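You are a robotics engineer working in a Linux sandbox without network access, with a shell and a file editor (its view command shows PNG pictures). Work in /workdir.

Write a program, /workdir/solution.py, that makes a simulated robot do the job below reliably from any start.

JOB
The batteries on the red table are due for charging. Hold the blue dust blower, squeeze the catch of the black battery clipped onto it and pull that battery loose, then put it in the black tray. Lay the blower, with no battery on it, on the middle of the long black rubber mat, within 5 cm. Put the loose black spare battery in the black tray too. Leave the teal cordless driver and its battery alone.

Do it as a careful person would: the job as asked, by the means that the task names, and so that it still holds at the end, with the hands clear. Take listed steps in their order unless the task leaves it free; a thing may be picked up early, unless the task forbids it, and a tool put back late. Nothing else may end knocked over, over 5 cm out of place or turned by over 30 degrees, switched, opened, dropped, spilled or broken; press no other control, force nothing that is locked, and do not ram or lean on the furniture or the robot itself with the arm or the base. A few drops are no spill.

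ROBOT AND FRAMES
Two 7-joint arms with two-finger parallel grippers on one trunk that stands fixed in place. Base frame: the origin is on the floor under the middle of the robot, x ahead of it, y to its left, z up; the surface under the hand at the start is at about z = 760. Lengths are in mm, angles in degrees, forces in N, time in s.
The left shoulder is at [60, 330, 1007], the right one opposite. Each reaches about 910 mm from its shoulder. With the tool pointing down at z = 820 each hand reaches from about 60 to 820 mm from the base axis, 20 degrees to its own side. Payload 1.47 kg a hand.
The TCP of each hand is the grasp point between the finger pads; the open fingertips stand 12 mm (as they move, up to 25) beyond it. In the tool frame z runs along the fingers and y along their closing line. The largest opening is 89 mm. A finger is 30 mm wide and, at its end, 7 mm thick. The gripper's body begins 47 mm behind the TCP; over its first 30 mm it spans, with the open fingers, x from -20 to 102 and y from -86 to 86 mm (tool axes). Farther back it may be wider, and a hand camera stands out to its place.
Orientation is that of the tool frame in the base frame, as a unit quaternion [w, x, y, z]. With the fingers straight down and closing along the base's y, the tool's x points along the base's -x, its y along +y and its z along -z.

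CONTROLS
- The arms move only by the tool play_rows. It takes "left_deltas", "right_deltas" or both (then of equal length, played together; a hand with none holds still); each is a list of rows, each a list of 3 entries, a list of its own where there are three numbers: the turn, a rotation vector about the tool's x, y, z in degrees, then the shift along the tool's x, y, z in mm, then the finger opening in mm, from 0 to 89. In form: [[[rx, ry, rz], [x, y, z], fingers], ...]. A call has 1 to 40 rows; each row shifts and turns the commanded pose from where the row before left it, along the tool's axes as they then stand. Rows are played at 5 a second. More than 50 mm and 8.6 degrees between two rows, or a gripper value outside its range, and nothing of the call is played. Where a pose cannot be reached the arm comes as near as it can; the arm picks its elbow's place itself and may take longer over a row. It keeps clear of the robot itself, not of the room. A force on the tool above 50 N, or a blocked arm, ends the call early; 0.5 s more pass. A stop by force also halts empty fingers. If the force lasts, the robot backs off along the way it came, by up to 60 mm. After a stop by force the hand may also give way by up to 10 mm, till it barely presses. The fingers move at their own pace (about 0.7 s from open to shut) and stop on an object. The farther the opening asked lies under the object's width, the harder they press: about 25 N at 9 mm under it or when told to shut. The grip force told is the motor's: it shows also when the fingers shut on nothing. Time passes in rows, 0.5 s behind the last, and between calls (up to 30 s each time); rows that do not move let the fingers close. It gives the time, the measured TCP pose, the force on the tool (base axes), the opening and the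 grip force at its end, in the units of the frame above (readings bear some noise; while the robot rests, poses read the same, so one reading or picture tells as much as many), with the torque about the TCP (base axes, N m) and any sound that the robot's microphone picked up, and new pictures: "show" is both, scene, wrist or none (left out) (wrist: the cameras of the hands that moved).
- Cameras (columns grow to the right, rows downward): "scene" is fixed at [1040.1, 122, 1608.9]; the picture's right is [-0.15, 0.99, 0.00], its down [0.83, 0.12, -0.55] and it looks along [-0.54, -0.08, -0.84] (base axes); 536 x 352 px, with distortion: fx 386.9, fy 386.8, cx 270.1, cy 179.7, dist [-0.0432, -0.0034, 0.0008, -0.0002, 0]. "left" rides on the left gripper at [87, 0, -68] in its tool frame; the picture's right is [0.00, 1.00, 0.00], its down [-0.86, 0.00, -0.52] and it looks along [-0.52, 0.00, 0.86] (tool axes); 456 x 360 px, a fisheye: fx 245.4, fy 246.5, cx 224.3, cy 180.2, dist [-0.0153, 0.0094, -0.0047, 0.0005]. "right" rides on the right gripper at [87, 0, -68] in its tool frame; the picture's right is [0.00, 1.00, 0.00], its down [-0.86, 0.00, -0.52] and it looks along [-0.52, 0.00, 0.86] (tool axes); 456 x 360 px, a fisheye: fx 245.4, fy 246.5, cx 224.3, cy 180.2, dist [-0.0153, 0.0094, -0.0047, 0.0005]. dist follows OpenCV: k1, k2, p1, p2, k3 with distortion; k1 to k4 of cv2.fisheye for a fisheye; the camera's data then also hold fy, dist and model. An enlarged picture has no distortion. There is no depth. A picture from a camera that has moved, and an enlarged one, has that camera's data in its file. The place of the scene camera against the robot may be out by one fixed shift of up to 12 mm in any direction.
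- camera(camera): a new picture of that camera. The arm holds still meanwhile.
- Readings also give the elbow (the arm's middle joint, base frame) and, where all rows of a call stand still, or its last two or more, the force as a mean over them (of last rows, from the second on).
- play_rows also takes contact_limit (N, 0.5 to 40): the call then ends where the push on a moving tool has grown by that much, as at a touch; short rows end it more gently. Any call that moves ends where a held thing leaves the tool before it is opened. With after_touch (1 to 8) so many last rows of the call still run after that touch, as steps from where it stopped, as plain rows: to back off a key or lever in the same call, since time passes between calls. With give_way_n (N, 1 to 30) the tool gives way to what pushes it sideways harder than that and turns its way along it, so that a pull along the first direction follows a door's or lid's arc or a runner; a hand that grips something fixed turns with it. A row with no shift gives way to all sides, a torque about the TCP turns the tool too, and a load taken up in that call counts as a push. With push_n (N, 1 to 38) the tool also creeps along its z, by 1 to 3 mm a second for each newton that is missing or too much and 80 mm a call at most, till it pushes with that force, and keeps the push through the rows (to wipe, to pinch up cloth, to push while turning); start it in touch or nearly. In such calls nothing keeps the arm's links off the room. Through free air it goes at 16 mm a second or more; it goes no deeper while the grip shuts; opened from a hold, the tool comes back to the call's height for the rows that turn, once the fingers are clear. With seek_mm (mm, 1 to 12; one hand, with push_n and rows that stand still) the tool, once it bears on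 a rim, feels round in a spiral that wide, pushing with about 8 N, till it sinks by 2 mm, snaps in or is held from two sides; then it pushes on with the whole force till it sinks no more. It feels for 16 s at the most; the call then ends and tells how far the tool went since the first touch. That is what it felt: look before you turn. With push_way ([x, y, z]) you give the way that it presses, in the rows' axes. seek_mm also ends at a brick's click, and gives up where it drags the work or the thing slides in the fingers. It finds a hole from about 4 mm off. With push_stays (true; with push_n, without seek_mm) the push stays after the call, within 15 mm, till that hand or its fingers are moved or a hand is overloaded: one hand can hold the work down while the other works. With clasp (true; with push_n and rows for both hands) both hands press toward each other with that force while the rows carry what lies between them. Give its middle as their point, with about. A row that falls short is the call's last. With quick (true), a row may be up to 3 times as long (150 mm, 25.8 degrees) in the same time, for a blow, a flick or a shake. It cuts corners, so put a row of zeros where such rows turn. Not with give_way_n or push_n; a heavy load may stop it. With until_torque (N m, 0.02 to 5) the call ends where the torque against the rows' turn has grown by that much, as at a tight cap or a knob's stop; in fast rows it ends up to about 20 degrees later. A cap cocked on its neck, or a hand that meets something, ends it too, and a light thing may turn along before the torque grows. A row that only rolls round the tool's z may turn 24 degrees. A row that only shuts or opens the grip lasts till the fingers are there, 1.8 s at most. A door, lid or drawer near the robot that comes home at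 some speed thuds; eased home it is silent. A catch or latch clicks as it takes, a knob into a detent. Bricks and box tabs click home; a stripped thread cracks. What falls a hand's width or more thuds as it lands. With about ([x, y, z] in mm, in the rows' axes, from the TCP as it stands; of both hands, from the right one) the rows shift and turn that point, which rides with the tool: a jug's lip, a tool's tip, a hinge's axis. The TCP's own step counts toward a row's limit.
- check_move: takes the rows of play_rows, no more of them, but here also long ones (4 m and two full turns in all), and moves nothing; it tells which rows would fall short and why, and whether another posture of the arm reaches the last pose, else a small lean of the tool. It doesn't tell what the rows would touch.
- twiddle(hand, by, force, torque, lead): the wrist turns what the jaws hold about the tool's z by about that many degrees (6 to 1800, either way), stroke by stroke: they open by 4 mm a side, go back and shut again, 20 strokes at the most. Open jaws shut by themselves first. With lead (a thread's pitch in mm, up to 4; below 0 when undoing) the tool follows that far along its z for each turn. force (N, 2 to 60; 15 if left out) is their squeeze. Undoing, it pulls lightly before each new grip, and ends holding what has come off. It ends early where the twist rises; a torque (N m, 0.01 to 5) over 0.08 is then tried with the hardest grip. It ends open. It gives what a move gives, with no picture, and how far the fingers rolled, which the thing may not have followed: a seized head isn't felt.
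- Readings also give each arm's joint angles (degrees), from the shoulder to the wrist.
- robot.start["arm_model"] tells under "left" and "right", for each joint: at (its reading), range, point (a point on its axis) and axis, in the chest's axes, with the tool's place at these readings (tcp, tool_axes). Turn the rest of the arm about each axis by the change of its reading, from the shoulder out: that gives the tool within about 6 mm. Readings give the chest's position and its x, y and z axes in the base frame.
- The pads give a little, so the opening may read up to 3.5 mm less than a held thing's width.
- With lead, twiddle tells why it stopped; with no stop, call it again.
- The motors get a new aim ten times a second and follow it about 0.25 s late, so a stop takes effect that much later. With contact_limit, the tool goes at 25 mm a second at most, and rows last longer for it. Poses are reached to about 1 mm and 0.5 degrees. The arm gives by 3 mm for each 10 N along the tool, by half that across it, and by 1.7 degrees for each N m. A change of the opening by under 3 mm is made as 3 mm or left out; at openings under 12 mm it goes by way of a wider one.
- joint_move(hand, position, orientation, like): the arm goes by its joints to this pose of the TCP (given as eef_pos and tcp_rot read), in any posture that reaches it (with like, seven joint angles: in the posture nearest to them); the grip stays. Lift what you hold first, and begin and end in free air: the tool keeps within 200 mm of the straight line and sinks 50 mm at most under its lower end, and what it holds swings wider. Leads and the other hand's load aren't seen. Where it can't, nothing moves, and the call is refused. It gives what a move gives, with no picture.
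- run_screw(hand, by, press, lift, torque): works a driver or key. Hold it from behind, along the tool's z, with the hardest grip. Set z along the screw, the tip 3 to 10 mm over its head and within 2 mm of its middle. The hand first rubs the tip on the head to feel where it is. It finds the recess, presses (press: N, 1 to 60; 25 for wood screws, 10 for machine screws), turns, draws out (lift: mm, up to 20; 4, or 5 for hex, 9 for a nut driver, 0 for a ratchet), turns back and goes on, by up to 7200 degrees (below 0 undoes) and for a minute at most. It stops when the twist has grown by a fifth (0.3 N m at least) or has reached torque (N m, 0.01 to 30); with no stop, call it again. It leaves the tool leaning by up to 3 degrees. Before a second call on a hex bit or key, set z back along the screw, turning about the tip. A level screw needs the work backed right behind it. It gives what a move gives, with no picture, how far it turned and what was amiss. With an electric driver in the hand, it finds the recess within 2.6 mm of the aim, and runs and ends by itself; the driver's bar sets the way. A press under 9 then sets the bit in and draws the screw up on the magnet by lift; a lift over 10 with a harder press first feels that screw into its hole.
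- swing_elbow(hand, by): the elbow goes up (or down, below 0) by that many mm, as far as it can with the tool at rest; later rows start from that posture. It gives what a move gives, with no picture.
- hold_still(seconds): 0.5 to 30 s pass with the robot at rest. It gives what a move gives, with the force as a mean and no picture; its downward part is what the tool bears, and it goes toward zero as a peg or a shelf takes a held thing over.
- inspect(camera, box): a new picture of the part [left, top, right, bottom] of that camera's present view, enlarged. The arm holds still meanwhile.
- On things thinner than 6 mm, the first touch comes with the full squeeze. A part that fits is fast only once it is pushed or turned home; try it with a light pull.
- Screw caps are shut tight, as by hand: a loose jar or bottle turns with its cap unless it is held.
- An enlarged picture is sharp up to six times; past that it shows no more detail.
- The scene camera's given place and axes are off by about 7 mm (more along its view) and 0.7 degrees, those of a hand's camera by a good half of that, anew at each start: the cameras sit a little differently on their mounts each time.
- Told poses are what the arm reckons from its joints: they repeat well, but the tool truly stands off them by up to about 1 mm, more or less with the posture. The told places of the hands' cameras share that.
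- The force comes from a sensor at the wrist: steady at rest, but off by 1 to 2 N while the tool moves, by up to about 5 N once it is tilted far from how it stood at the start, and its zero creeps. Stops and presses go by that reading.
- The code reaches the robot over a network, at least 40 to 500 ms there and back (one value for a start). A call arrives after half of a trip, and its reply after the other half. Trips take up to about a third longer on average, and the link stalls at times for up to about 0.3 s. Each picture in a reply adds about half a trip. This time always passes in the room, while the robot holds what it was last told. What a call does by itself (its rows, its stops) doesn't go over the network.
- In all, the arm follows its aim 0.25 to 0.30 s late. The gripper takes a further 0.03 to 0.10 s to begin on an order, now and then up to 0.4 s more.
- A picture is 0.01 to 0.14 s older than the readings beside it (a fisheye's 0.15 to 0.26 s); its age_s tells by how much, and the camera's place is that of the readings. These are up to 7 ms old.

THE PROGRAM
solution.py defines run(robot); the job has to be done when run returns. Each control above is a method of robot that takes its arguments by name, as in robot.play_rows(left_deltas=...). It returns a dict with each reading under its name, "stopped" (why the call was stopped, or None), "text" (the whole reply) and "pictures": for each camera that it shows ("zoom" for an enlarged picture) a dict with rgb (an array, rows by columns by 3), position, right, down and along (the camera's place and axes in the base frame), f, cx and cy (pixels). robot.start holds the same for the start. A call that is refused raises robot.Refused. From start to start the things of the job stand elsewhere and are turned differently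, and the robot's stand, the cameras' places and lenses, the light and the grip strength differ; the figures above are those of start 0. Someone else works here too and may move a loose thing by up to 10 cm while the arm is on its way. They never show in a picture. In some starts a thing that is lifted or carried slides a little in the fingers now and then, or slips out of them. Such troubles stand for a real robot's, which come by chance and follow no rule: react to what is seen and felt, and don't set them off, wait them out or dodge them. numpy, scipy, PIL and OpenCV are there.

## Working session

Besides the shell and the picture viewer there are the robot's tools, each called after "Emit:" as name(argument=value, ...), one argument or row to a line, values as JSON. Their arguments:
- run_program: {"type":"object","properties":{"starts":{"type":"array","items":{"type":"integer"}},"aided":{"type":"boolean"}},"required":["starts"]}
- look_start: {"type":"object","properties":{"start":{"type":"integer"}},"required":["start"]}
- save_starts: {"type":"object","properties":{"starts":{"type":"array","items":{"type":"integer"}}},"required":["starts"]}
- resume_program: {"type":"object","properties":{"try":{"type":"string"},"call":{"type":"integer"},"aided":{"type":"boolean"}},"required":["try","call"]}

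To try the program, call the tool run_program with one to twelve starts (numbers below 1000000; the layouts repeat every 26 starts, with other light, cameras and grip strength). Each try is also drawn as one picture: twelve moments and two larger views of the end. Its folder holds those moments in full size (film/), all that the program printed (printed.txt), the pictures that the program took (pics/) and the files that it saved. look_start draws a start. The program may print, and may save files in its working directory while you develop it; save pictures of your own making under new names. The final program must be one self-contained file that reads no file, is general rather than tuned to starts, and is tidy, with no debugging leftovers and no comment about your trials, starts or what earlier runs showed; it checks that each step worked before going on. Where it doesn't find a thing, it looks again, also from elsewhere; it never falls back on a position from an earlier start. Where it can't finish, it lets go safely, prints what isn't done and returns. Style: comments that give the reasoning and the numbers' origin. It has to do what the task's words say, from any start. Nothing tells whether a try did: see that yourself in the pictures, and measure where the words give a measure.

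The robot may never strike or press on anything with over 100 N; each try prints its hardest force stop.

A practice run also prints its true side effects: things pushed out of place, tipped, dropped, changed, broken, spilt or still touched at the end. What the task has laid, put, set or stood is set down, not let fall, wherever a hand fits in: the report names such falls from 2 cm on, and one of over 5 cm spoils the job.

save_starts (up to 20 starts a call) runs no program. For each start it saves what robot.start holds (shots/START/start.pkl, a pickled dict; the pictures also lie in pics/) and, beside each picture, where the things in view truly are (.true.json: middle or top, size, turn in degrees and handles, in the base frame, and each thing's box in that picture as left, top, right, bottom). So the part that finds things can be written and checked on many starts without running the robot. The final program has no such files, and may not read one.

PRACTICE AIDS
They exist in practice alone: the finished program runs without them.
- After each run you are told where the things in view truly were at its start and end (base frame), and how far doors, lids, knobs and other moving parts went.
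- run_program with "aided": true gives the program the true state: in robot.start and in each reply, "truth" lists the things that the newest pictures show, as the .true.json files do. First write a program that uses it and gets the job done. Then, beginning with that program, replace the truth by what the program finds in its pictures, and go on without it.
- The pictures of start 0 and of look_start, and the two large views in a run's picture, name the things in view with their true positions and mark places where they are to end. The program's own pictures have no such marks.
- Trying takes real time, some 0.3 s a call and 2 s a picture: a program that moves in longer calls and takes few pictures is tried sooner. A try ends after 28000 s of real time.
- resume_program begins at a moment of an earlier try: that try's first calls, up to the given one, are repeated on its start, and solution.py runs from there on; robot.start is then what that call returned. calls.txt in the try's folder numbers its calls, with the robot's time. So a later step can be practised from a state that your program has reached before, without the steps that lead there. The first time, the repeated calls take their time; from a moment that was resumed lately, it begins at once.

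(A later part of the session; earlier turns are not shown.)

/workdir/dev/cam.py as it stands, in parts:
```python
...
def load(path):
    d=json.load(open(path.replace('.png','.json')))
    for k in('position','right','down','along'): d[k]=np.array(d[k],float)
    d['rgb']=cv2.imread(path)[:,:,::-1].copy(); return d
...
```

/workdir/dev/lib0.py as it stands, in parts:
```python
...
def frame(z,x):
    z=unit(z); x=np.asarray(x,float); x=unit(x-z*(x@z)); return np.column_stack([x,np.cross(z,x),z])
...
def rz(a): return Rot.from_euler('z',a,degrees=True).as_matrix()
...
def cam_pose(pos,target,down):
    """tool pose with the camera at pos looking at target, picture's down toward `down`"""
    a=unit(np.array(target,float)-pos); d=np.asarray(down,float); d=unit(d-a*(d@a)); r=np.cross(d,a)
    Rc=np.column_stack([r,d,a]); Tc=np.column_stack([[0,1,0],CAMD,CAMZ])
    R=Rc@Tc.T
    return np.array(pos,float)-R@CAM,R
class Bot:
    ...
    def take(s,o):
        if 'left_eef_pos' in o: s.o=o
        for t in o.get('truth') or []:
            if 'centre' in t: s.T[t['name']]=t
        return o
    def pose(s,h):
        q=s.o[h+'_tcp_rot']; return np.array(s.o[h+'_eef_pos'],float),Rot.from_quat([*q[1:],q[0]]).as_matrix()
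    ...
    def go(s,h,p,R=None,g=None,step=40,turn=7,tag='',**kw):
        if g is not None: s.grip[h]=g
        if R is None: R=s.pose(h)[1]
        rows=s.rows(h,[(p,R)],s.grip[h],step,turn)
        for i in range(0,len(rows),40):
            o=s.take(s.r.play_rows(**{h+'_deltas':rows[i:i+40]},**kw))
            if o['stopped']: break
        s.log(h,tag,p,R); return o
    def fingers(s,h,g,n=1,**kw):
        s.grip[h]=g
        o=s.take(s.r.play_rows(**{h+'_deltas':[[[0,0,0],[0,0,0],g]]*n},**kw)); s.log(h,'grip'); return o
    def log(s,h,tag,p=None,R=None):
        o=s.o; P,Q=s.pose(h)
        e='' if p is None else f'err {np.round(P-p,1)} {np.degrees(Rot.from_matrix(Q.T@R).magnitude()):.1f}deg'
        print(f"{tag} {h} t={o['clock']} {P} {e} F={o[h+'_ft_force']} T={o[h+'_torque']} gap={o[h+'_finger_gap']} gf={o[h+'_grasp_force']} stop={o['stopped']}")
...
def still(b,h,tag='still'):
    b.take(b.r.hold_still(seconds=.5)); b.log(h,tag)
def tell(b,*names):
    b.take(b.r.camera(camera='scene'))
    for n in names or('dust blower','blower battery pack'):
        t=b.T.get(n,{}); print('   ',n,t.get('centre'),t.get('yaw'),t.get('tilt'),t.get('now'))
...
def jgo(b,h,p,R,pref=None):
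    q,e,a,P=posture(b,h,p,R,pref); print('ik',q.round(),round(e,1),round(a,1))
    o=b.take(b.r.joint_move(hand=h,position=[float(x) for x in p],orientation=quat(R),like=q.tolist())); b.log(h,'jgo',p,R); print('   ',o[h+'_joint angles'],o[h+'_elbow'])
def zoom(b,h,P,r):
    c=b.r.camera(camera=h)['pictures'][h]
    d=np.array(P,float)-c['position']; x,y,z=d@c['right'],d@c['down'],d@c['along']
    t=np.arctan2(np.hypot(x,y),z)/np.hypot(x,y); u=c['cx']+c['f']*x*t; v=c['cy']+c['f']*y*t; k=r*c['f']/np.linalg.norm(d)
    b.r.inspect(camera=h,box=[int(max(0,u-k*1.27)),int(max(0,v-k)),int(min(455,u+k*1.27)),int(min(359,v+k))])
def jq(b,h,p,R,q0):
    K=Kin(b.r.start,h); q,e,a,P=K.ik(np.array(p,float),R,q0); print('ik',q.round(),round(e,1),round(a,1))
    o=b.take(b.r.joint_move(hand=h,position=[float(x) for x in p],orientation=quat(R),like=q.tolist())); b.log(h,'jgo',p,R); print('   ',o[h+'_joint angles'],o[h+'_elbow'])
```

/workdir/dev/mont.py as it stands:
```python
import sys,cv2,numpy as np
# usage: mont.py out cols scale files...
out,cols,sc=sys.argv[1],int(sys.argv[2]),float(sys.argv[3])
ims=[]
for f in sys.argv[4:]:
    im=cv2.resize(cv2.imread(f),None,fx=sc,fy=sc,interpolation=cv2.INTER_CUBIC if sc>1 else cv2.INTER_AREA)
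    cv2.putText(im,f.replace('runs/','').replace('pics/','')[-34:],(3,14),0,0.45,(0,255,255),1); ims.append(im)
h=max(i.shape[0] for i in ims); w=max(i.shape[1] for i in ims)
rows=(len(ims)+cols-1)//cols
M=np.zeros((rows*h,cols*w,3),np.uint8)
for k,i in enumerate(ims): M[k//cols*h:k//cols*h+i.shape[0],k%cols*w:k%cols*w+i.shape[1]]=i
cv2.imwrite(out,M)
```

Emit:
run_program(
  starts=[4],
  aided=true,
)

```text
start 4: the program ran to its end; ended at 13 s after 12 calls; force stops 0; side effects: blower is still touched; picture: runs/010_start4/film.png
truly, at the start (base frame, mm): dust blower middle [650.0, 214.0, 836.0], turned -98.0 degrees; blower battery pack middle [700.0, 171.0, 926.0], turned -98.0 degrees; ticket tray top [420.0, -170.0, 763.0], turned -90.0 degrees; rubber bench mat middle [535.0, 165.0, 761.0], turned -86.0 degrees; spare battery pack middle [624.0, -24.0, 777.0], turned 71.0 degrees; ticket tray middle [420.0, -170.0, 777.0], turned -90.0 degrees; spare battery pack release catch middle [589.0, -12.0, 778.0], turned to -0.0 degrees (shut 0.0, open 14.0)
truly, at the end (base frame, mm): dust blower middle [650.0, 213.0, 836.0], turned -98.0 degrees; blower battery pack middle [701.0, 171.0, 926.0], turned -98.0 degrees; ticket tray top [420.0, -170.0, 763.0], turned -90.0 degrees; rubber bench mat middle [535.0, 165.0, 761.0], turned -86.0 degrees; spare battery pack middle [624.0, -24.0, 777.0], turned 71.0 degrees; blower battery pack release catch middle [737.0, 166.0, 927.0], turned to -0.0 degrees (shut 0.0, open 14.0); dust blower trigger middle [700.0, 254.0, 836.0], slid to -0.0 (shut 0.0, open 5.0); projection lens middle [770.0, 45.0, 802.0], turned -90.0 degrees; spare battery pack release catch middle [589.0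, -12.0, 778.0], turned to -0.0 degrees (shut 0.0, open 14.0); ring choke middle [820.0, -10.0, 766.0], turned -90.0 degrees; heat sink middle [890.0, 90.0, 771.0], turned 24.0 degrees; transformer middle [800.0, -70.0, 773.0], turned -60.0 degrees; ticket tray middle [420.0, -170.0, 777.0], turned -90.0 degrees; lamp blower middle [723.0, -154.0, 777.0], turned -50.0 degrees; axial fan middle [460.0, -370.0, 771.0], turned -75.0 degrees; dichroic mirror middle [1000.0, 70.0, 763.0], turned -50.0 degrees
truly, parts that move: spare battery pack release catch turns from 0 (shut) to 14 (open) degrees: -0 at the start, -0 to -0 on the way, -0 at the end; blower battery pack release catch turns from 0 (shut) to 14 (open) degrees: -0 at the start, -0 to -0 on the way, -0 at the end; dust blower trigger slides from 0 (shut) to 5 (open) mm: -0 at the start, -0 to -0 on the way, -0 at the end
 right t=1.2 [ 380.1 -199.9 1099.7] err [ 0.1  0.1 -0.3] 0.1deg F=[-0.4, 0.3, -0.2] T=[-0.05, -0.05, 0.01] gap=88.8 gf=0.0 stop=None
ik [  17.   -6.   27.  146. -115.   68.   56.] 0.0 0.0
jgo left t=4.5 [ 524.3  137.9 1024.9] err [ 0.2 -0.6 -0.1] 0.2deg F=[-0.3, -0.5, 0.1] T=[0.03, -0.03, 0.08] gap=88.8 gf=0.0 stop=None
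    [13.3, -6.5, 30.5, 146.2, -114.3, 67.9, 56.1] [64.9, 301.0, 1303.0]
 left t=6.0 [524.  137.9 884.9] err [-0.1 -0.6 -0.1] 0.4deg F=[-0.1, 0.1, 0.4] T=[0.02, -0.01, -0.01] gap=88.8 gf=0.1 stop=None
[20.4, 22.1, 26.0, 144.5, -122.7, 90.0, 72.1]
 left t=7.6 [563.3 149.3 859.8] err [ 0.3  1.1 -0.2] 0.3deg F=[0.2, -0.2, 0.2] T=[0.01, -0.01, 0.07] gap=88.8 gf=0.0 stop=None
[18.5, 28.6, 21.9, 139.0, -129.2, 89.0, 72.8]
 left t=8.9 [582.1 152.6 884.5] err [-0.3 -0.4 -0.5] 0.5deg F=[-0.3, -0.4, 0.1] T=[0.02, -0.04, 0.07] gap=66.1 gf=0.1 stop=None
 left t=12.5 [628.4 164.4 885.6] err [-12.2  -3.1   0.6] 0.3deg F=[-0.5, -0.4, 0.2] T=[0.03, -0.01, 0.08] gap=66.1 gf=0.3 stop=stopped in row 12 (left hand): the force on the tool changed by as much as was asked; the commanded pose now lies on the row's line, as far along as the tool got
radius 62.56589841142914
[14.3, 27.9, 18.2, 131.3, -135.1, 79.9, 68.7]
```

```bash
cd /workdir; python3 dev/mont.py dev/m.png 3 1.3 runs/010_start4/pics/*zoom.png $(ls runs/010_start4/pics/*_left.png | tail -1) $(ls runs/010_start4/pics/*_scene.png | tail -2); cat runs/010_start4/calls.txt | tr '\n' ';'
```

```text
1 1.2 s play_rows;2 4.5 s joint_move;3 6.0 s play_rows;4 6.3 s camera;5 6.5 s inspect;6 7.6 s play_rows;7 7.8 s camera;8 8.0 s inspect;9 8.9 s play_rows;10 9.1 s camera;11 9.3 s inspect;12 12.5 s play_rows;
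```

View /workdir/dev/m.png

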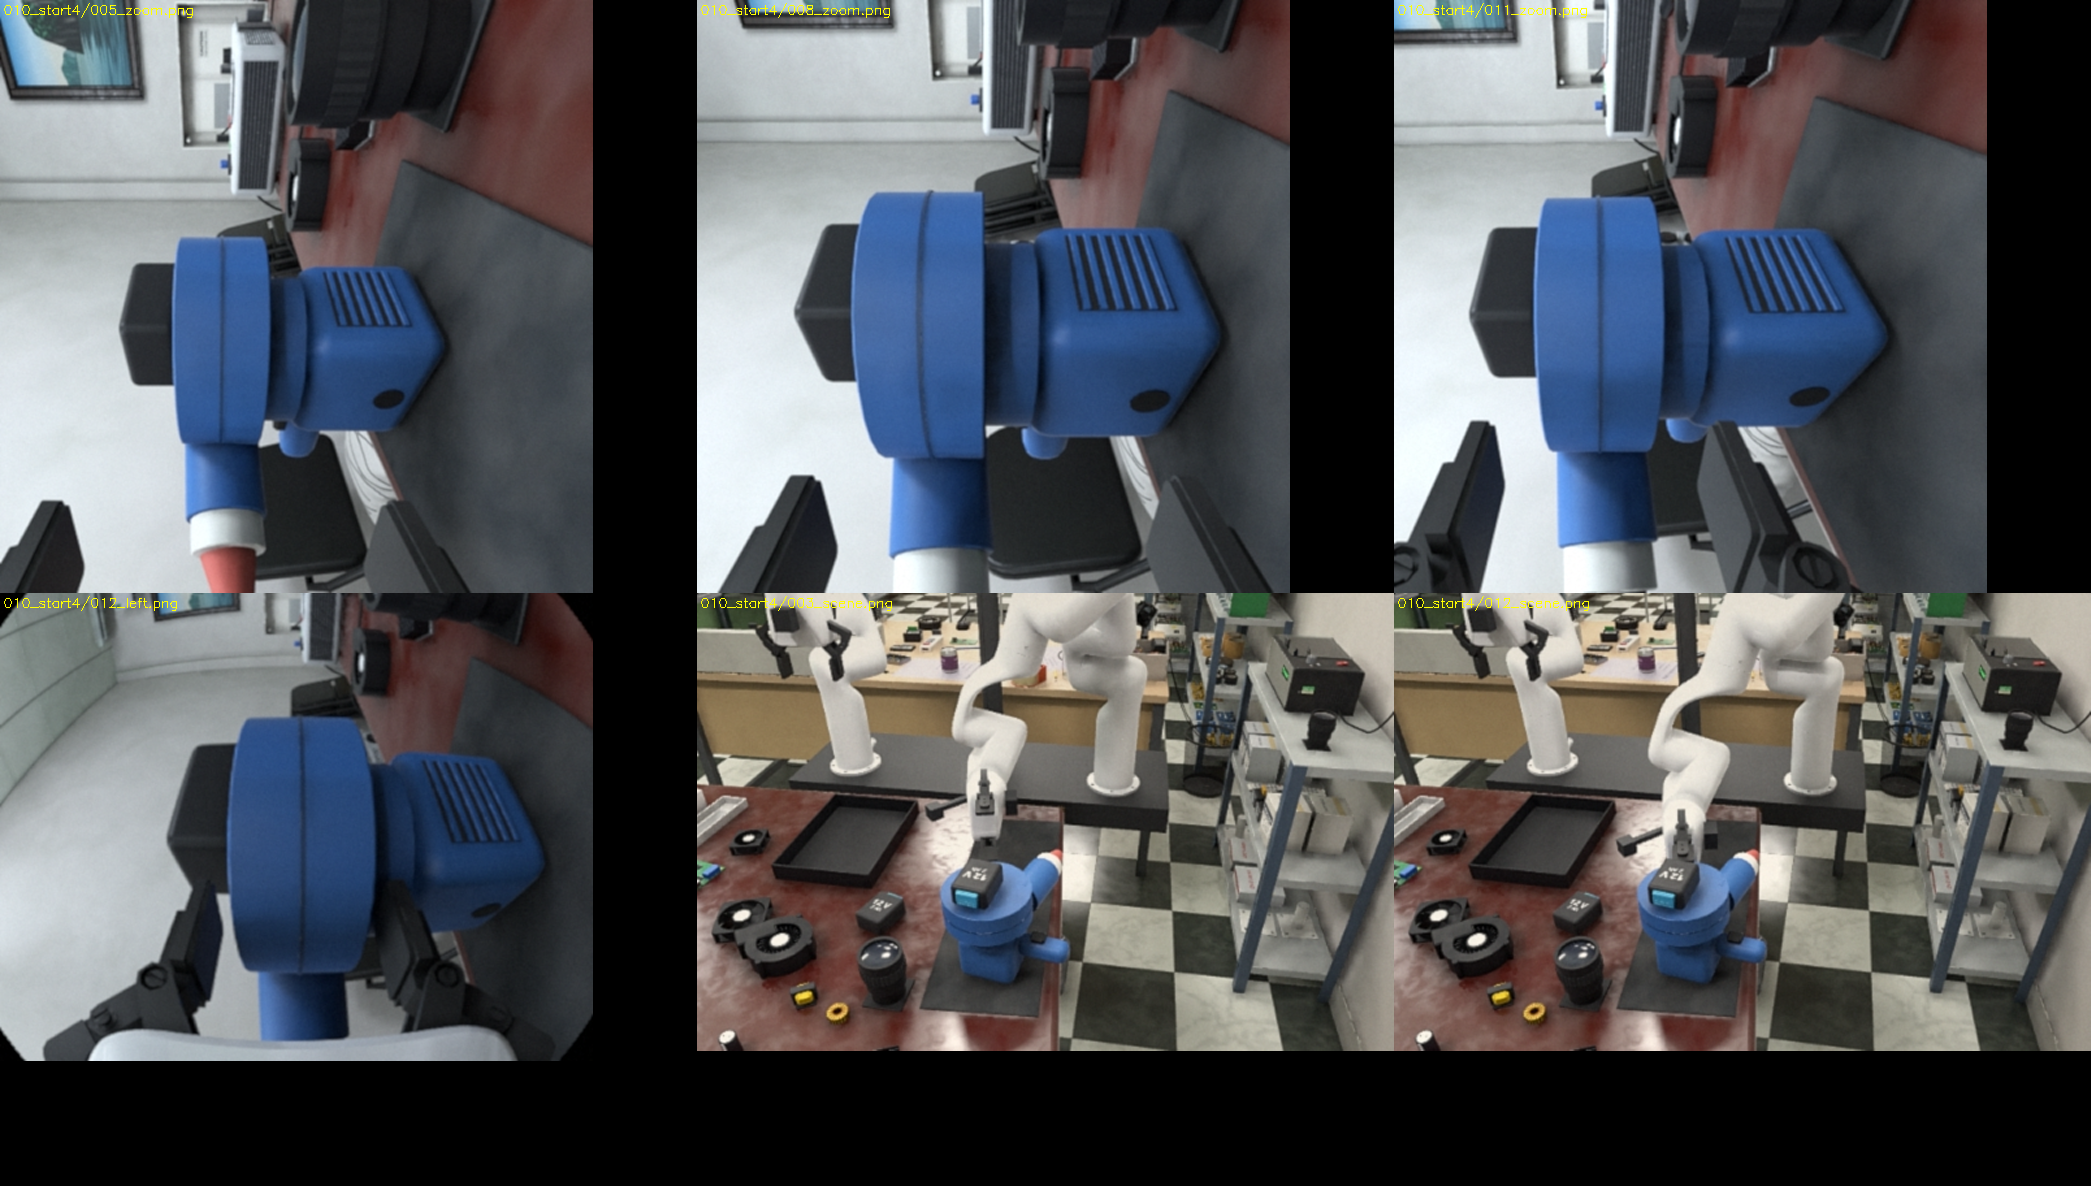

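```bash
cd /workdir; cat > dev/e7.py <<'E'
def run(robot):
    b=Bot(robot); Z=np.array([0,0,1.]); b.grip['left']=66
    p,R=b.pose('left'); z=rz(14)@[1,0,0]; R=frame(z,np.cross(z,Z)); p=p-z*3; p[2]=885
    b.go('left',p,R); b.fingers('left',0,2,show='wrist'); tell(b)
    b.go('left',p+Z*15,R,step=4); still(b,'left'); tell(b)
    b.take(robot.hold_still(seconds=5)); tell(b)
    z=rz(0)@[1,0,0]; R=frame(z,np.cross(z,Z)); p=np.array([530,120,885.])-z*66
    b.go('left',p+Z*15,R,step=15); print(b.o['left_joint angles']); still(b,'left'); tell(b)
    b.go('left',p,R,step=4,show='wrist'); still(b,'left'); tell(b)
    c=np.array(b.T['blower battery pack']['centre']); c[2]=0; A=rz(b.T['blower battery pack']['yaw']+90); U,V,Z=A.T
    th=np.radians(12); ph=np.radians(10)
    Y=U*np.cos(th)-Z*np.sin(th); z=-Z*np.cos(th)-U*np.sin(th); z=z*np.cos(ph)+V*np.sin(ph)
    R=frame(z,-V)
    P=c+A@[35,0,916]-Y*35.5-R[:,2]*16
    jgo(b,'right',[420,-150,1100],R)
    b.go('right',P-R[:,2]*100,R,show='both'); print(b.o['right_joint angles'])
    b.go('right',P-R[:,2]*30,R)
    b.go('right',P,R,step=10,contact_limit=5,show='both'); still(b,'right'); print(b.o['right_joint angles'])
    b.fingers('right',0,2,show='both'); b.log('left','')
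    N=('dust blower','blower battery pack','blower battery pack release catch')
    tell(b,*N)
    for k in range(5):
        o=b.go('right',b.pose('right')[0]+Z*6,R,step=2,show='wrist'); b.log('left','   '); tell(b,*N[1:])
        if o['stopped']: break
E
cat dev/lib0.py dev/e7.py > solution.py
```

```text
(no output)
```

Emit:
resume_program(
  try="010_start4",
  call=12,
  aided=true,
)

```text
start 4: the program ran to its end; ended at 58 s after 31 calls; force stops 0; side effects: blower is still touched; blower pack is still touched; blower pack catch is still touched; blower does not stay where it was left; picture: runs/011_start4/film.png
truly, at the start (base frame, mm): dust blower middle [650.0, 214.0, 836.0], turned -98.0 degrees; blower battery pack middle [700.0, 171.0, 926.0], turned -98.0 degrees; ticket tray top [420.0, -170.0, 763.0], turned -90.0 degrees; rubber bench mat middle [535.0, 165.0, 761.0], turned -86.0 degrees; spare battery pack middle [624.0, -24.0, 777.0], turned 71.0 degrees; ticket tray middle [420.0, -170.0, 777.0], turned -90.0 degrees; spare battery pack release catch middle [589.0, -12.0, 778.0], turned to -0.0 degrees (shut 0.0, open 14.0)
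truly, at the end (base frame, mm): dust blower middle [508.0, 159.0, 843.0], turned -117.0 degrees; blower battery pack middle [551.0, 98.0, 956.0], turned -116.0 degrees; ticket tray top [420.0, -170.0, 763.0], turned -90.0 degrees; rubber bench mat middle [538.0, 163.0, 761.0], turned -86.0 degrees; spare battery pack middle [624.0, -24.0, 777.0], turned 71.0 degrees; blower battery pack release catch middle [582.0, 82.0, 953.0], turned to 7.4 degrees (shut 0.0, open 14.0); dust blower trigger middle [568.0, 181.0, 839.0], slid to -0.0 (shut 0.0, open 5.0); spare battery pack release catch middle [589.0, -12.0, 778.0], turned to -0.0 degrees (shut 0.0, open 14.0); projection lens middle [770.0, 45.0, 802.0], turned -90.0 degrees; ticket tray middle [420.0, -170.0, 777.0], turned -90.0 degrees; ring choke middle [820.0, -10.0, 766.0], turned -90.0 degrees; transformer middle [800.0, -70.0, 773.0], turned -60.0 degrees; lamp blower middle [723.0, -154.0, 777.0], turned -50.0 degrees; heat sink middle [890.0, 90.0, 771.0], turned 24.0 degrees; axial fan middle [670.0, -251.0, 771.0], turned -70.0 degrees
truly, parts that move: spare battery pack release catch turns from 0 (shut) to 14 (open) degrees: -0 at the start, -0 to -0 on the way, -0 at the end; blower battery pack release catch turns from 0 (shut) to 14 (open) degrees: -0 at the start, -0 to 7.4 on the way, 7.4 at the end; dust blower trigger slides from 0 (shut) to 5 (open) mm: -0 at the start, -0 to -0 on the way, -0 at the end
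3.3 939.7] err [-0.1 -0.6  0.9] 0.1deg F=[-0.1, -0.3, 0.0] T=[0.05, -0.03, 0.02] gap=88.8 gf=0.1 stop=None
still right t=47.6 [552.1  93.4 939.7]  F=[-0.5, -0.4, -0.1] T=[0.06, -0.07, 0.01] gap=88.8 gf=0.0 stop=None
[31.8, 34.6, 5.6, 75.6, 13.0, 67.0, 148.6]
grip right t=49.5 [551.   93.8 940.7]  F=[-2.6, 0.2, 2.8] T=[-0.05, -0.1, -0.07] gap=73.1 gf=27.7 stop=None
 left t=49.5 [463.3 117.8 893.8]  F=[-5.8, 1.9, 12.8] T=[0.56, -0.71, 0.47] gap=50.1 gf=27.5 stop=None
    dust blower [507.0, 159.0, 845.0] -116.0 6 None
    blower battery pack [550.0, 99.0, 928.0] -116.0 6 None
    blower battery pack release catch [582.0, 83.0, 925.0] None None 7.4
 right t=51.1 [551.4  93.6 940.8] err [ 0.4 -0.2 -5.9] 0.2deg F=[-1.1, 2.3, -6.4] T=[0.08, -0.25, -0.05] gap=73.1 gf=27.8 stop=None
    left t=51.1 [463.7 117.7 893.7]  F=[-5.1, 1.7, 12.9] T=[0.57, -0.74, 0.45] gap=50.1 gf=28.0 stop=None
    blower battery pack [550.0, 98.0, 929.0] -116.0 6 None
    blower battery pack release catch [582.0, 83.0, 925.0] None None 7.4
 right t=52.7 [552.   93.2 950.9] err [ 0.6 -0.4  4.1] 0.2deg F=[-0.2, -0.1, -2.2] T=[0.01, -0.03, 0.03] gap=73.1 gf=28.0 stop=None
    left t=52.7 [462.5 118.5 892.8]  F=[-7.4, 2.7, 11.6] T=[0.48, -0.84, 0.49] gap=49.6 gf=27.8 stop=None
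    blower battery pack [550.0, 98.0, 939.0] -116.0 6 None
    blower battery pack release catch [582.0, 82.0, 936.0] None None 7.4
 right t=54.3 [551.9  93.5 956.6] err [-0.1  0.3 -0.3] 0.2deg F=[-0.4, -0.1, -1.9] T=[0.0, -0.06, 0.03] gap=73.1 gf=27.2 stop=None
    left t=54.3 [462.7 118.7 892.6]  F=[-6.8, 3.0, 11.4] T=[0.45, -0.78, 0.46] gap=49.6 gf=27.7 stop=None
    blower battery pack [551.0, 98.0, 944.0] -116.0 6 None
    blower battery pack release catch [582.0, 82.0, 941.0] None None 7.4
 right t=55.9 [552.   92.9 963. ] err [ 0.1 -0.6  0.4] 0.4deg F=[-0.5, -0.2, -2.1] T=[0.02, -0.07, 0.02] gap=73.1 gf=28.1 stop=None
    left t=55.9 [462.8 118.9 892.4]  F=[-6.3, 2.8, 10.9] T=[0.42, -0.77, 0.5] gap=49.6 gf=27.9 stop=None
    blower battery pack [551.0, 98.0, 951.0] -117.0 6 None
    blower battery pack release catch [582.0, 82.0, 948.0] None None 7.4
 right t=57.5 [551.9  93.3 968.9] err [-0.1  0.4 -0.1] 0.1deg F=[-0.4, 0.0, -2.4] T=[0.0, -0.06, 0.02] gap=73.1 gf=27.3 stop=None
    left t=57.5 [462.9 119.  892.2]  F=[-6.3, 3.1, 10.7] T=[0.41, -0.73, 0.48] gap=49.6 gf=28.1 stop=None
    blower battery pack [551.0, 98.0, 956.0] -116.0 6 None
    blower battery pack release catch [582.0, 82.0, 953.0] None None 7.4
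```

```bash
cd /workdir; head -38 runs/011_start4/printed.txt | cut -c1-200
```

```text
 left t=13.5 [625.4 163.6 885.5] err [0.1 0.  0.5] 0.5deg F=[0.1, -0.7, 0.5] T=[0.01, 0.03, 0.12] gap=66.1 gf=0.0 stop=None
grip left t=15.4 [624.9 163.4 885.1]  F=[-2.1, -0.1, 0.7] T=[0.02, 0.0, 0.07] gap=47.9 gf=27.4 stop=None
    dust blower [650.0, 213.0, 836.0] -98.0 0 None
    blower battery pack [701.0, 171.0, 926.0] -98.0 0 None
 left t=18.4 [626.  163.7 900.5] err [0.7 0.1 0.5] 0.2deg F=[-0.1, -0.6, -11.3] T=[-0.27, 0.64, 0.1] gap=47.9 gf=27.8 stop=None
still left t=19.5 [625.9 163.6 900.4]  F=[-0.1, -0.4, -11.3] T=[-0.27, 0.64, 0.06] gap=47.9 gf=27.8 stop=None
    dust blower [650.0, 214.0, 852.0] -97.0 0 None
    blower battery pack [702.0, 172.0, 941.0] -97.0 0 None
    dust blower [650.0, 214.0, 852.0] -97.0 0 None
    blower battery pack [702.0, 172.0, 941.0] -97.0 0 None
 left t=28.7 [465.1 120.3 900.7] err [1.1 0.3 0.7] 0.4deg F=[1.5, 1.4, 0.2] T=[0.2, -0.07, 0.22] gap=50.7 gf=28.0 stop=None
[22.6, 9.4, 27.8, 158.2, -129.7, 84.8, 76.4]
still left t=29.8 [464.7 120.6 900.4]  F=[1.3, 0.7, 0.1] T=[0.18, -0.2, 0.21] gap=50.7 gf=28.6 stop=None
    dust blower [507.0, 162.0, 851.0] -119.0 11 None
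    blower battery pack [553.0, 96.0, 929.0] -119.0 11 None
 left t=31.5 [461.5 118.6 897.7] err [-2.5 -1.4 12.7] 2.5deg F=[-13.3, 7.0, 24.4] T=[0.42, -0.7, 0.33] gap=50.7 gf=27.8 stop=None
still left t=32.7 [461.9 117.5 897.2]  F=[-11.5, 5.1, 21.7] T=[0.51, -0.84, 0.37] gap=50.7 gf=28.0 stop=None
    dust blower [503.0, 160.0, 849.0] -116.0 10 None
    blower battery pack [550.0, 98.0, 929.0] -116.0 10 None
ik [ 22. -14.  -4. 111.  15.  85. 134.] 0.0 0.0
jgo right t=39.4 [ 419.  -149.9 1100.4] err [-1.   0.1  0.4] 0.1deg F=[-0.5, -0.6, -0.1] T=[0.07, -0.08, 0.01] gap=88.8 gf=0.1 stop=None
    [20.0, -14.1, -2.2, 110.8, 14.9, 85.1, 133.5] [41.1, -339.0, 1303.9]
 right t=42.3 [ 563.9   69.2 1035.9] err [ 1.1 -0.2  0.8] 0.2deg F=[-0.2, -0.2, 0.1] T=[0.02, -0.04, 0.02] gap=88.8 gf=0.2 stop=None
[29.5, 33.9, 5.5, 60.9, 12.3, 82.8, 149.7]
 right t=44.3 [555.8  87.1 966.1] err [ 0.6  0.5 -1.6] 0.1deg F=[-0.3, -0.5, 0.0] T=[0.05, -0.04, 0.02] gap=88.8 gf=0.0 stop=None
 right t=46.4 [551.9  93.3 939.7] err [-0.1 -0.6  0.9] 0.1deg F=[-0.1, -0.3, 0.0] T=[0.05, -0.03, 0.02] gap=88.8 gf=0.1 stop=None
still right t=47.6 [552.1  93.4 939.7]  F=[-0.5, -0.4, -0.1] T=[0.06, -0.07, 0.01] gap=88.8 gf=0.0 stop=None
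[31.8, 34.6, 5.6, 75.6, 13.0, 67.0, 148.6]
grip right t=49.5 [551.   93.8 940.7]  F=[-2.6, 0.2, 2.8] T=[-0.05, -0.1, -0.07] gap=73.1 gf=27.7 stop=None
 left t=49.5 [463.3 117.8 893.8]  F=[-5.8, 1.9, 12.8] T=[0.56, -0.71, 0.47] gap=50.1 gf=27.5 stop=None
    dust blower [507.0, 159.0, 845.0] -116.0 6 None
    blower battery pack [550.0, 99.0, 928.0] -116.0 6 None
    blower battery pack release catch [582.0, 83.0, 925.0] None None 7.4
 right t=51.1 [551.4  93.6 940.8] err [ 0.4 -0.2 -5.9] 0.2deg F=[-1.1, 2.3, -6.4] T=[0.08, -0.25, -0.05] gap=73.1 gf=27.8 stop=None
    left t=51.1 [463.7 117.7 893.7]  F=[-5.1, 1.7, 12.9] T=[0.57, -0.74, 0.45] gap=50.1 gf=28.0 stop=None
    blower battery pack [550.0, 98.0, 929.0] -116.0 6 None
    blower battery pack release catch [582.0, 83.0, 925.0] None None 7.4
 right t=52.7 [552.   93.2 950.9] err [ 0.6 -0.4  4.1] 0.2deg F=[-0.2, -0.1, -2.2] T=[0.01, -0.03, 0.03] gap=73.1 gf=28.0 stop=None
```

```bash
cd /workdir; cat > dev/e8.py <<'E'
def run(robot):
    b=Bot(robot); Z=np.array([0,0,1.]); b.grip['left']=66
    p,R=b.pose('left'); z=rz(14)@[1,0,0]; R=frame(z,np.cross(z,Z)); p=p-z*3; p[2]=885
    b.go('left',p,R); b.fingers('left',0,2)
    b.go('left',p+Z*25,R,step=4); tell(b,'dust blower')
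    z=rz(0)@[1,0,0]; R1=frame(z,np.cross(z,Z)); p1=np.array([530,120,885.])-z*66
    for st in(4,8,15):
        b.go('left',p1+Z*25,R1,step=st); tell(b,'dust blower')
        b.go('left',p+Z*25,R,step=st); tell(b,'dust blower')
E
cat dev/lib0.py dev/e8.py > solution.py
```

```text
(no output)
```

Emit:
resume_program(
  try="010_start4",
  call=12,
  aided=true,
)

```text
start 4: the program ran to its end; ended at 56 s after 18 calls; force stops 0; side effects: blower is still touched; picture: runs/012_start4/film.png
truly, at the start (base frame, mm): dust blower middle [650.0, 214.0, 836.0], turned -98.0 degrees; blower battery pack middle [700.0, 171.0, 926.0], turned -98.0 degrees; ticket tray top [420.0, -170.0, 763.0], turned -90.0 degrees; rubber bench mat middle [535.0, 165.0, 761.0], turned -86.0 degrees; spare battery pack middle [624.0, -24.0, 777.0], turned 71.0 degrees; ticket tray middle [420.0, -170.0, 777.0], turned -90.0 degrees; spare battery pack release catch middle [589.0, -12.0, 778.0], turned to -0.0 degrees (shut 0.0, open 14.0)
truly, at the end (base frame, mm): dust blower middle [650.0, 214.0, 860.0], turned -97.0 degrees; blower battery pack middle [701.0, 172.0, 950.0], turned -97.0 degrees; ticket tray top [420.0, -170.0, 763.0], turned -90.0 degrees; rubber bench mat middle [535.0, 165.0, 761.0], turned -86.0 degrees; spare battery pack middle [624.0, -24.0, 777.0], turned 71.0 degrees; blower battery pack release catch middle [738.0, 167.0, 951.0], turned to -0.0 degrees (shut 0.0, open 14.0); dust blower trigger middle [699.0, 254.0, 860.0], slid to -0.0 (shut 0.0, open 5.0); projection lens middle [770.0, 45.0, 802.0], turned -90.0 degrees; spare battery pack release catch middle [589.0, -12.0, 778.0], turned to -0.0 degrees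 (shut 0.0, open 14.0); ring choke middle [820.0, -10.0, 766.0], turned -90.0 degrees; heat sink middle [890.0, 90.0, 771.0], turned 24.0 degrees; transformer middle [800.0, -70.0, 773.0], turned -60.0 degrees; ticket tray middle [420.0, -170.0, 777.0], turned -90.0 degrees; lamp blower middle [723.0, -154.0, 777.0], turned -50.0 degrees; axial fan middle [460.0, -370.0, 771.0], turned -75.0 degrees; dichroic mirror middle [1000.0, 70.0, 763.0], turned -50.0 degrees
truly, parts that move: spare battery pack release catch turns from 0 (shut) to 14 (open) degrees: -0 at the start, -0 to -0 on the way, -0 at the end; blower battery pack release catch turns from 0 (shut) to 14 (open) degrees: -0 at the start, -0 to -0 on the way, -0 at the end; dust blower trigger slides from 0 (shut) to 5 (open) mm: -0 at the start, -0 to -0 on the way, -0 at the end
 left t=13.5 [625.4 163.6 885.5] err [0.1 0.  0.5] 0.5deg F=[0.1, -0.7, 0.5] T=[0.01, 0.03, 0.12] gap=66.1 gf=0.0 stop=None
grip left t=15.4 [624.9 163.4 885.1]  F=[-2.1, -0.1, 0.7] T=[0.02, 0.0, 0.07] gap=47.9 gf=27.4 stop=None
 left t=18.3 [626.1 163.2 910. ] err [ 0.8 -0.4  0. ] 0.1deg F=[0.3, -0.3, -11.2] T=[-0.28, 0.65, 0.05] gap=47.9 gf=27.9 stop=None
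    dust blower [651.0, 213.0, 862.0] -97.0 0 None
 left t=28.3 [463.9 118.8 910. ] err [-0.1 -1.2  0. ] 0.4deg F=[0.2, -0.4, -11.1] T=[-0.12, 0.71, 0.07] gap=47.9 gf=28.2 stop=None
    dust blower [500.0, 162.0, 861.0] -111.0 0 None
 left t=38.3 [625.5 164.6 909.1] err [ 0.2  1.  -0.9] 0.4deg F=[-0.4, -0.7, -11.0] T=[-0.29, 0.68, 0.1] gap=47.9 gf=28.6 stop=None
    dust blower [650.0, 215.0, 861.0] -97.0 1 None
 left t=43.4 [464.6 119.1 909.5] err [ 0.6 -0.9 -0.5] 0.6deg F=[0.2, -0.5, -11.3] T=[-0.11, 0.68, 0.06] gap=47.9 gf=27.8 stop=None
    dust blower [500.0, 162.0, 861.0] -111.0 0 None
 left t=48.6 [624.6 163.8 908.8] err [-0.7  0.2 -1.2] 0.3deg F=[-0.1, -0.5, -11.1] T=[-0.28, 0.67, 0.08] gap=47.9 gf=28.0 stop=None
    dust blower [649.0, 213.0, 860.0] -97.0 0 None
 left t=52.0 [464.3 119.  911.6] err [ 0.3 -1.   1.6] 0.5deg F=[-0.2, -0.3, -11.2] T=[-0.11, 0.71, 0.05] gap=47.9 gf=27.9 stop=None
    dust blower [500.0, 162.0, 863.0] -111.0 0 None
 left t=55.4 [625.1 163.9 908.9] err [-0.2  0.3 -1.1] 0.4deg F=[-0.2, -0.5, -10.8] T=[-0.29, 0.72, 0.07] gap=47.9 gf=27.6 stop=None
    dust blower [650.0, 214.0, 860.0] -97.0 0 None
```

```bash
cd /workdir; ls runs/011_start4/film; head -22 runs/011_start4/calls.txt | tail -11| tr '\n' ';'; python3 dev/mont.py dev/m.png 3 1.2 $(ls runs/011_start4/film/*.png | sed -n 5,8p) $(ls runs/011_start4/pics/*left.png | tail -2)
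```

```text
00_0s.png
01_12s.png
02_16s.png
03_25s.png
04_30s.png
05_39s.png
06_42s.png
07_50s.png
08_51s.png
09_54s.png
10_56s.png
11_58s.png
12 12.5 s play_rows;13 13.5 s play_rows;14 15.4 s play_rows;15 15.6 s camera;16 18.4 s play_rows;17 19.5 s hold_still;18 19.6 s camera;19 25.4 s hold_still;20 25.5 s camera;21 28.7 s play_rows;22 29.8 s hold_still;
```

View /workdir/dev/m.png

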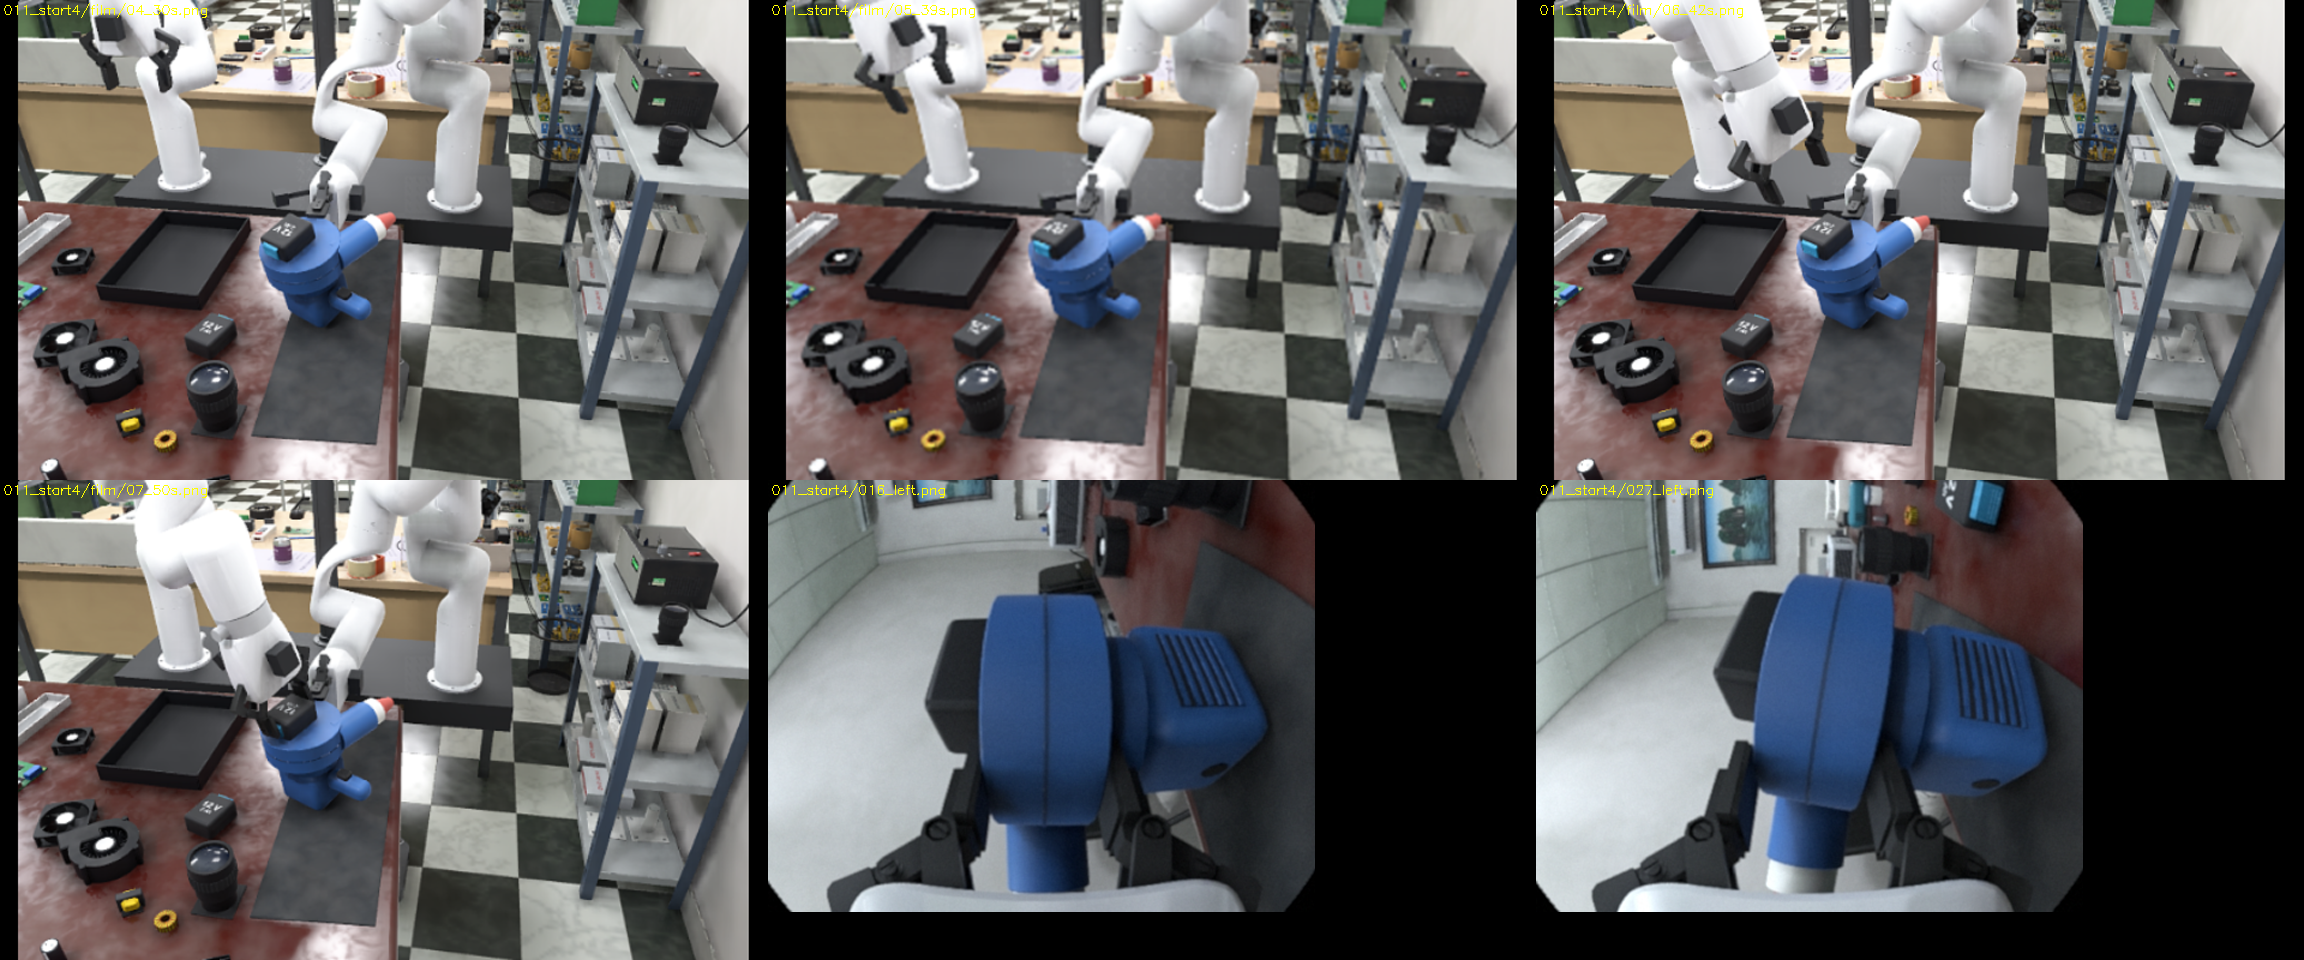

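```bash
cd /workdir; cat > dev/e9.py <<'E'
def run(robot):
    b=Bot(robot); Z=np.array([0,0,1.])
    p,R=cam_pose(np.array([480,150,1080.]),[480,-150,1200],-Z)
    print(p,R[:,2])
    b.go('right',[480,-170,1020],frame(-Z,[-1,0,0]))
    jq(b,'left',p,R,[0,20,0,100,90,90,0])
    zoom(b,'left',[480,-170,1090],140)
    jgo(b,'right',[480,-170,1020],frame(-Z,[0,1,0]))
    zoom(b,'left',[480,-170,1090],140)
    b.fingers('right',62)
    zoom(b,'left',[480,-170,1090],140)
E
cat dev/lib0.py dev/e9.py > solution.py
python3 - <<'E'
import pickle,cv2,numpy as np
ims=[]
for s in range(0,26):
    d=pickle.load(open(f'/workdir/shots/{s}/start.pkl','rb')); p=d['pictures']['right']
    print(s,p['f'],p['fy'],p['cx'],p['cy'],p['rgb'].shape,np.round(p['position']-d['right_eef_pos'],1),end=' | ' if s%2==0 else '\n')
    if s<12: ims.append(p['rgb'][190:,:,::-1])
cv2.imwrite('/workdir/dev/m.png',np.vstack([np.hstack(ims[i:i+3]) for i in range(0,12,3)]))
E
```

```text
0 245.4 246.5 224.3 180.2 (360, 456, 3) [-86.5   0.2  67.1] | 1 245.4 246.5 224.3 180.2 (360, 456, 3) [-86.6  -0.3  66.8]
2 245.4 246.5 224.3 180.2 (360, 456, 3) [-86.3   0.1  67.3] | 3 245.4 246.5 224.3 180.2 (360, 456, 3) [-86.7   0.2  67.1]
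4 245.4 246.5 224.3 180.2 (360, 456, 3) [-86.6  -0.4  67.1] | 5 245.4 246.5 224.3 180.2 (360, 456, 3) [-86.6   0.4  66.9]
6 245.4 246.5 224.3 180.2 (360, 456, 3) [-86.6  -0.1  67.2] | 7 245.4 246.5 224.3 180.2 (360, 456, 3) [-86.6  -0.1  66.7]
8 245.4 246.5 224.3 180.2 (360, 456, 3) [-86.5   0.   67. ] | 9 245.4 246.5 224.3 180.2 (360, 456, 3) [-86.9  -0.1  67.4]
10 245.4 246.5 224.3 180.2 (360, 456, 3) [-86.6   0.3  67. ] | 11 245.4 246.5 224.3 180.2 (360, 456, 3) [-86.1   0.1  67.1]
12 245.4 246.5 224.3 180.2 (360, 456, 3) [-86.3  -0.3  66.9] | 13 245.4 246.5 224.3 180.2 (360, 456, 3) [-86.5   0.2  67.3]
14 245.4 246.5 224.3 180.2 (360, 456, 3) [-87.    0.4  66.9] | 15 245.4 246.5 224.3 180.2 (360, 456, 3) [-86.6  -0.3  67.2]
16 245.4 246.5 224.3 180.2 (360, 456, 3) [-86.4   0.1  67. ] | 17 245.4 246.5 224.3 180.2 (360, 456, 3) [-86.4  -0.2  67. ]
18 245.4 246.5 224.3 180.2 (360, 456, 3) [-86.6  -0.3  67.1] | 19 245.4 246.5 224.3 180.2 (360, 456, 3) [-86.8   0.3  66.9]
20 245.4 246.5 224.3 180.2 (360, 456, 3) [-86.7   0.1  67.1] | 21 245.4 246.5 224.3 180.2 (360, 456, 3) [-86.6  -0.4  67.3]
22 245.4 246.5 224.3 180.2 (360, 456, 3) [-86.5  -0.1  67. ] | 23 245.4 246.5 224.3 180.2 (360, 456, 3) [-87.3   0.3  66.6]
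24 245.4 246.5 224.3 180.2 (360, 456, 3) [-86.7   0.4  67.2] | 25 245.4 246.5 224.3 180.2 (360, 456, 3) [-86.6   0.1  67.4]
```

View /workdir/dev/m.png

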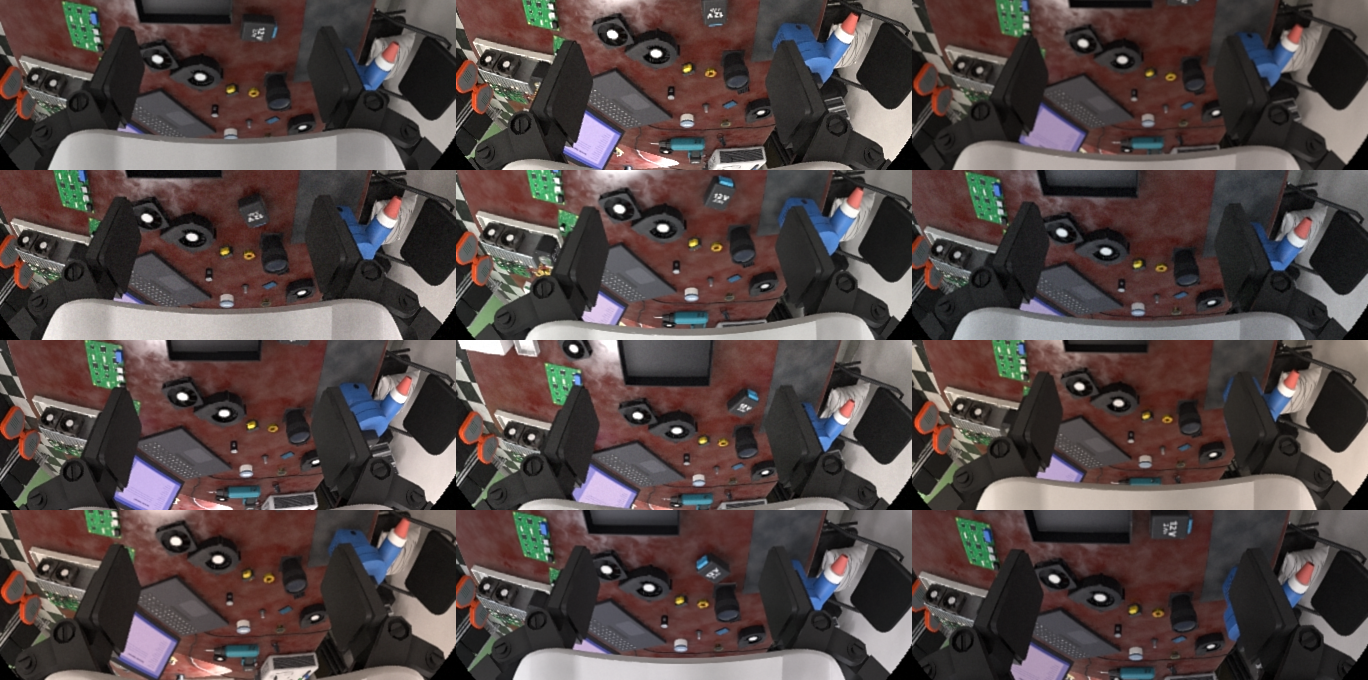

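Emit:
run_program(
  starts=[4],
)

```text
start 4: the program crashed; ended at 2 s after 2 calls; force stops 0; side effects: none; picture: runs/013_start4/film.png
truly, at the start (base frame, mm): dust blower middle [650.0, 214.0, 836.0], turned -98.0 degrees; blower battery pack middle [700.0, 171.0, 926.0], turned -98.0 degrees; ticket tray top [420.0, -170.0, 763.0], turned -90.0 degrees; rubber bench mat middle [535.0, 165.0, 761.0], turned -86.0 degrees; spare battery pack middle [624.0, -24.0, 777.0], turned 71.0 degrees; ticket tray middle [420.0, -170.0, 777.0], turned -90.0 degrees; spare battery pack release catch middle [589.0, -12.0, 778.0], turned to -0.0 degrees (shut 0.0, open 14.0)
truly, at the end (base frame, mm): dust blower middle [650.0, 214.0, 836.0], turned -98.0 degrees; blower battery pack middle [700.0, 171.0, 926.0], turned -98.0 degrees; ticket tray top [420.0, -170.0, 763.0], turned -90.0 degrees; rubber bench mat middle [535.0, 165.0, 761.0], turned -86.0 degrees; spare battery pack middle [624.0, -24.0, 777.0], turned 71.0 degrees; ticket tray middle [420.0, -170.0, 777.0], turned -90.0 degrees; spare battery pack release catch middle [589.0, -12.0, 778.0], turned to -0.0 degrees (shut 0.0, open 14.0); axial fan middle [460.0, -370.0, 771.0], turned -75.0 degrees; axial fan middle [670.0, -251.0, 771.0], turned -70.0 degrees; lamp blower middle [723.0, -154.0, 777.0], turned -50.0 degrees; main board middle [600.0, -440.0, 767.0], turned -10.0 degrees; transformer middle [800.0, -70.0, 773.0], turned -60.0 degrees; projection lens middle [770.0, 45.0, 802.0], turned -90.0 degrees; loose lamp door middle [400.0, -503.0, 770.0], turned -94.0 degrees; blower battery pack release catch middle [737.0, 166.0, 927.0], turned to -0.0 degrees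 (shut 0.0, open 14.0)
truly, parts that move: spare battery pack release catch turns from 0 (shut) to 14 (open) degrees: -0 at the start, -0 to -0 on the way, -0 at the end; blower battery pack release catch turns from 0 (shut) to 14 (open) degrees: -0 at the start, -0 to -0 on the way, -0 at the end
[ 480.           39.59569266 1081.9720347 ] [ 0.         -0.60165061  0.79875938]
 right t=1.6 [ 479.7 -170.2 1019.9] err [-0.3 -0.2 -0.1] 0.1deg F=[0.0, 0.2, 0.3] T=[-0.04, -0.01, 0.01] gap=88.8 gf=0.0 stop=None
ik [  11.   34.    2.  126.  123.  134. -153.] 0.0 0.0
Traceback (most recent call last):
  File "solution.py", line 117, in run
    jq(b,'left',p,R,[0,20,0,100,90,90,0])
    ~~^^^^^^^^^^^^^^^^^^^^^^^^^^^^^^^^^^^
  File "solution.py", line 111, in jq
    o=b.take(b.r.joint_move(hand=h,position=[float(x) for x in p],orientation=quat(R),like=q.tolist())); b.log(h,'jgo',p,R); print('   ',o[h+'_joint angles'],o[h+'_elbow'])
             ~~~~~~~~~~~~~~^^^^^^^^^^^^^^^^^^^^^^^^^^^^^^^^^^^^^^^^^^^^^^^^^^^^^^^^^^^^^^^^^^^^^^^^^^^
Refused: it found no way there; nothing moved
```

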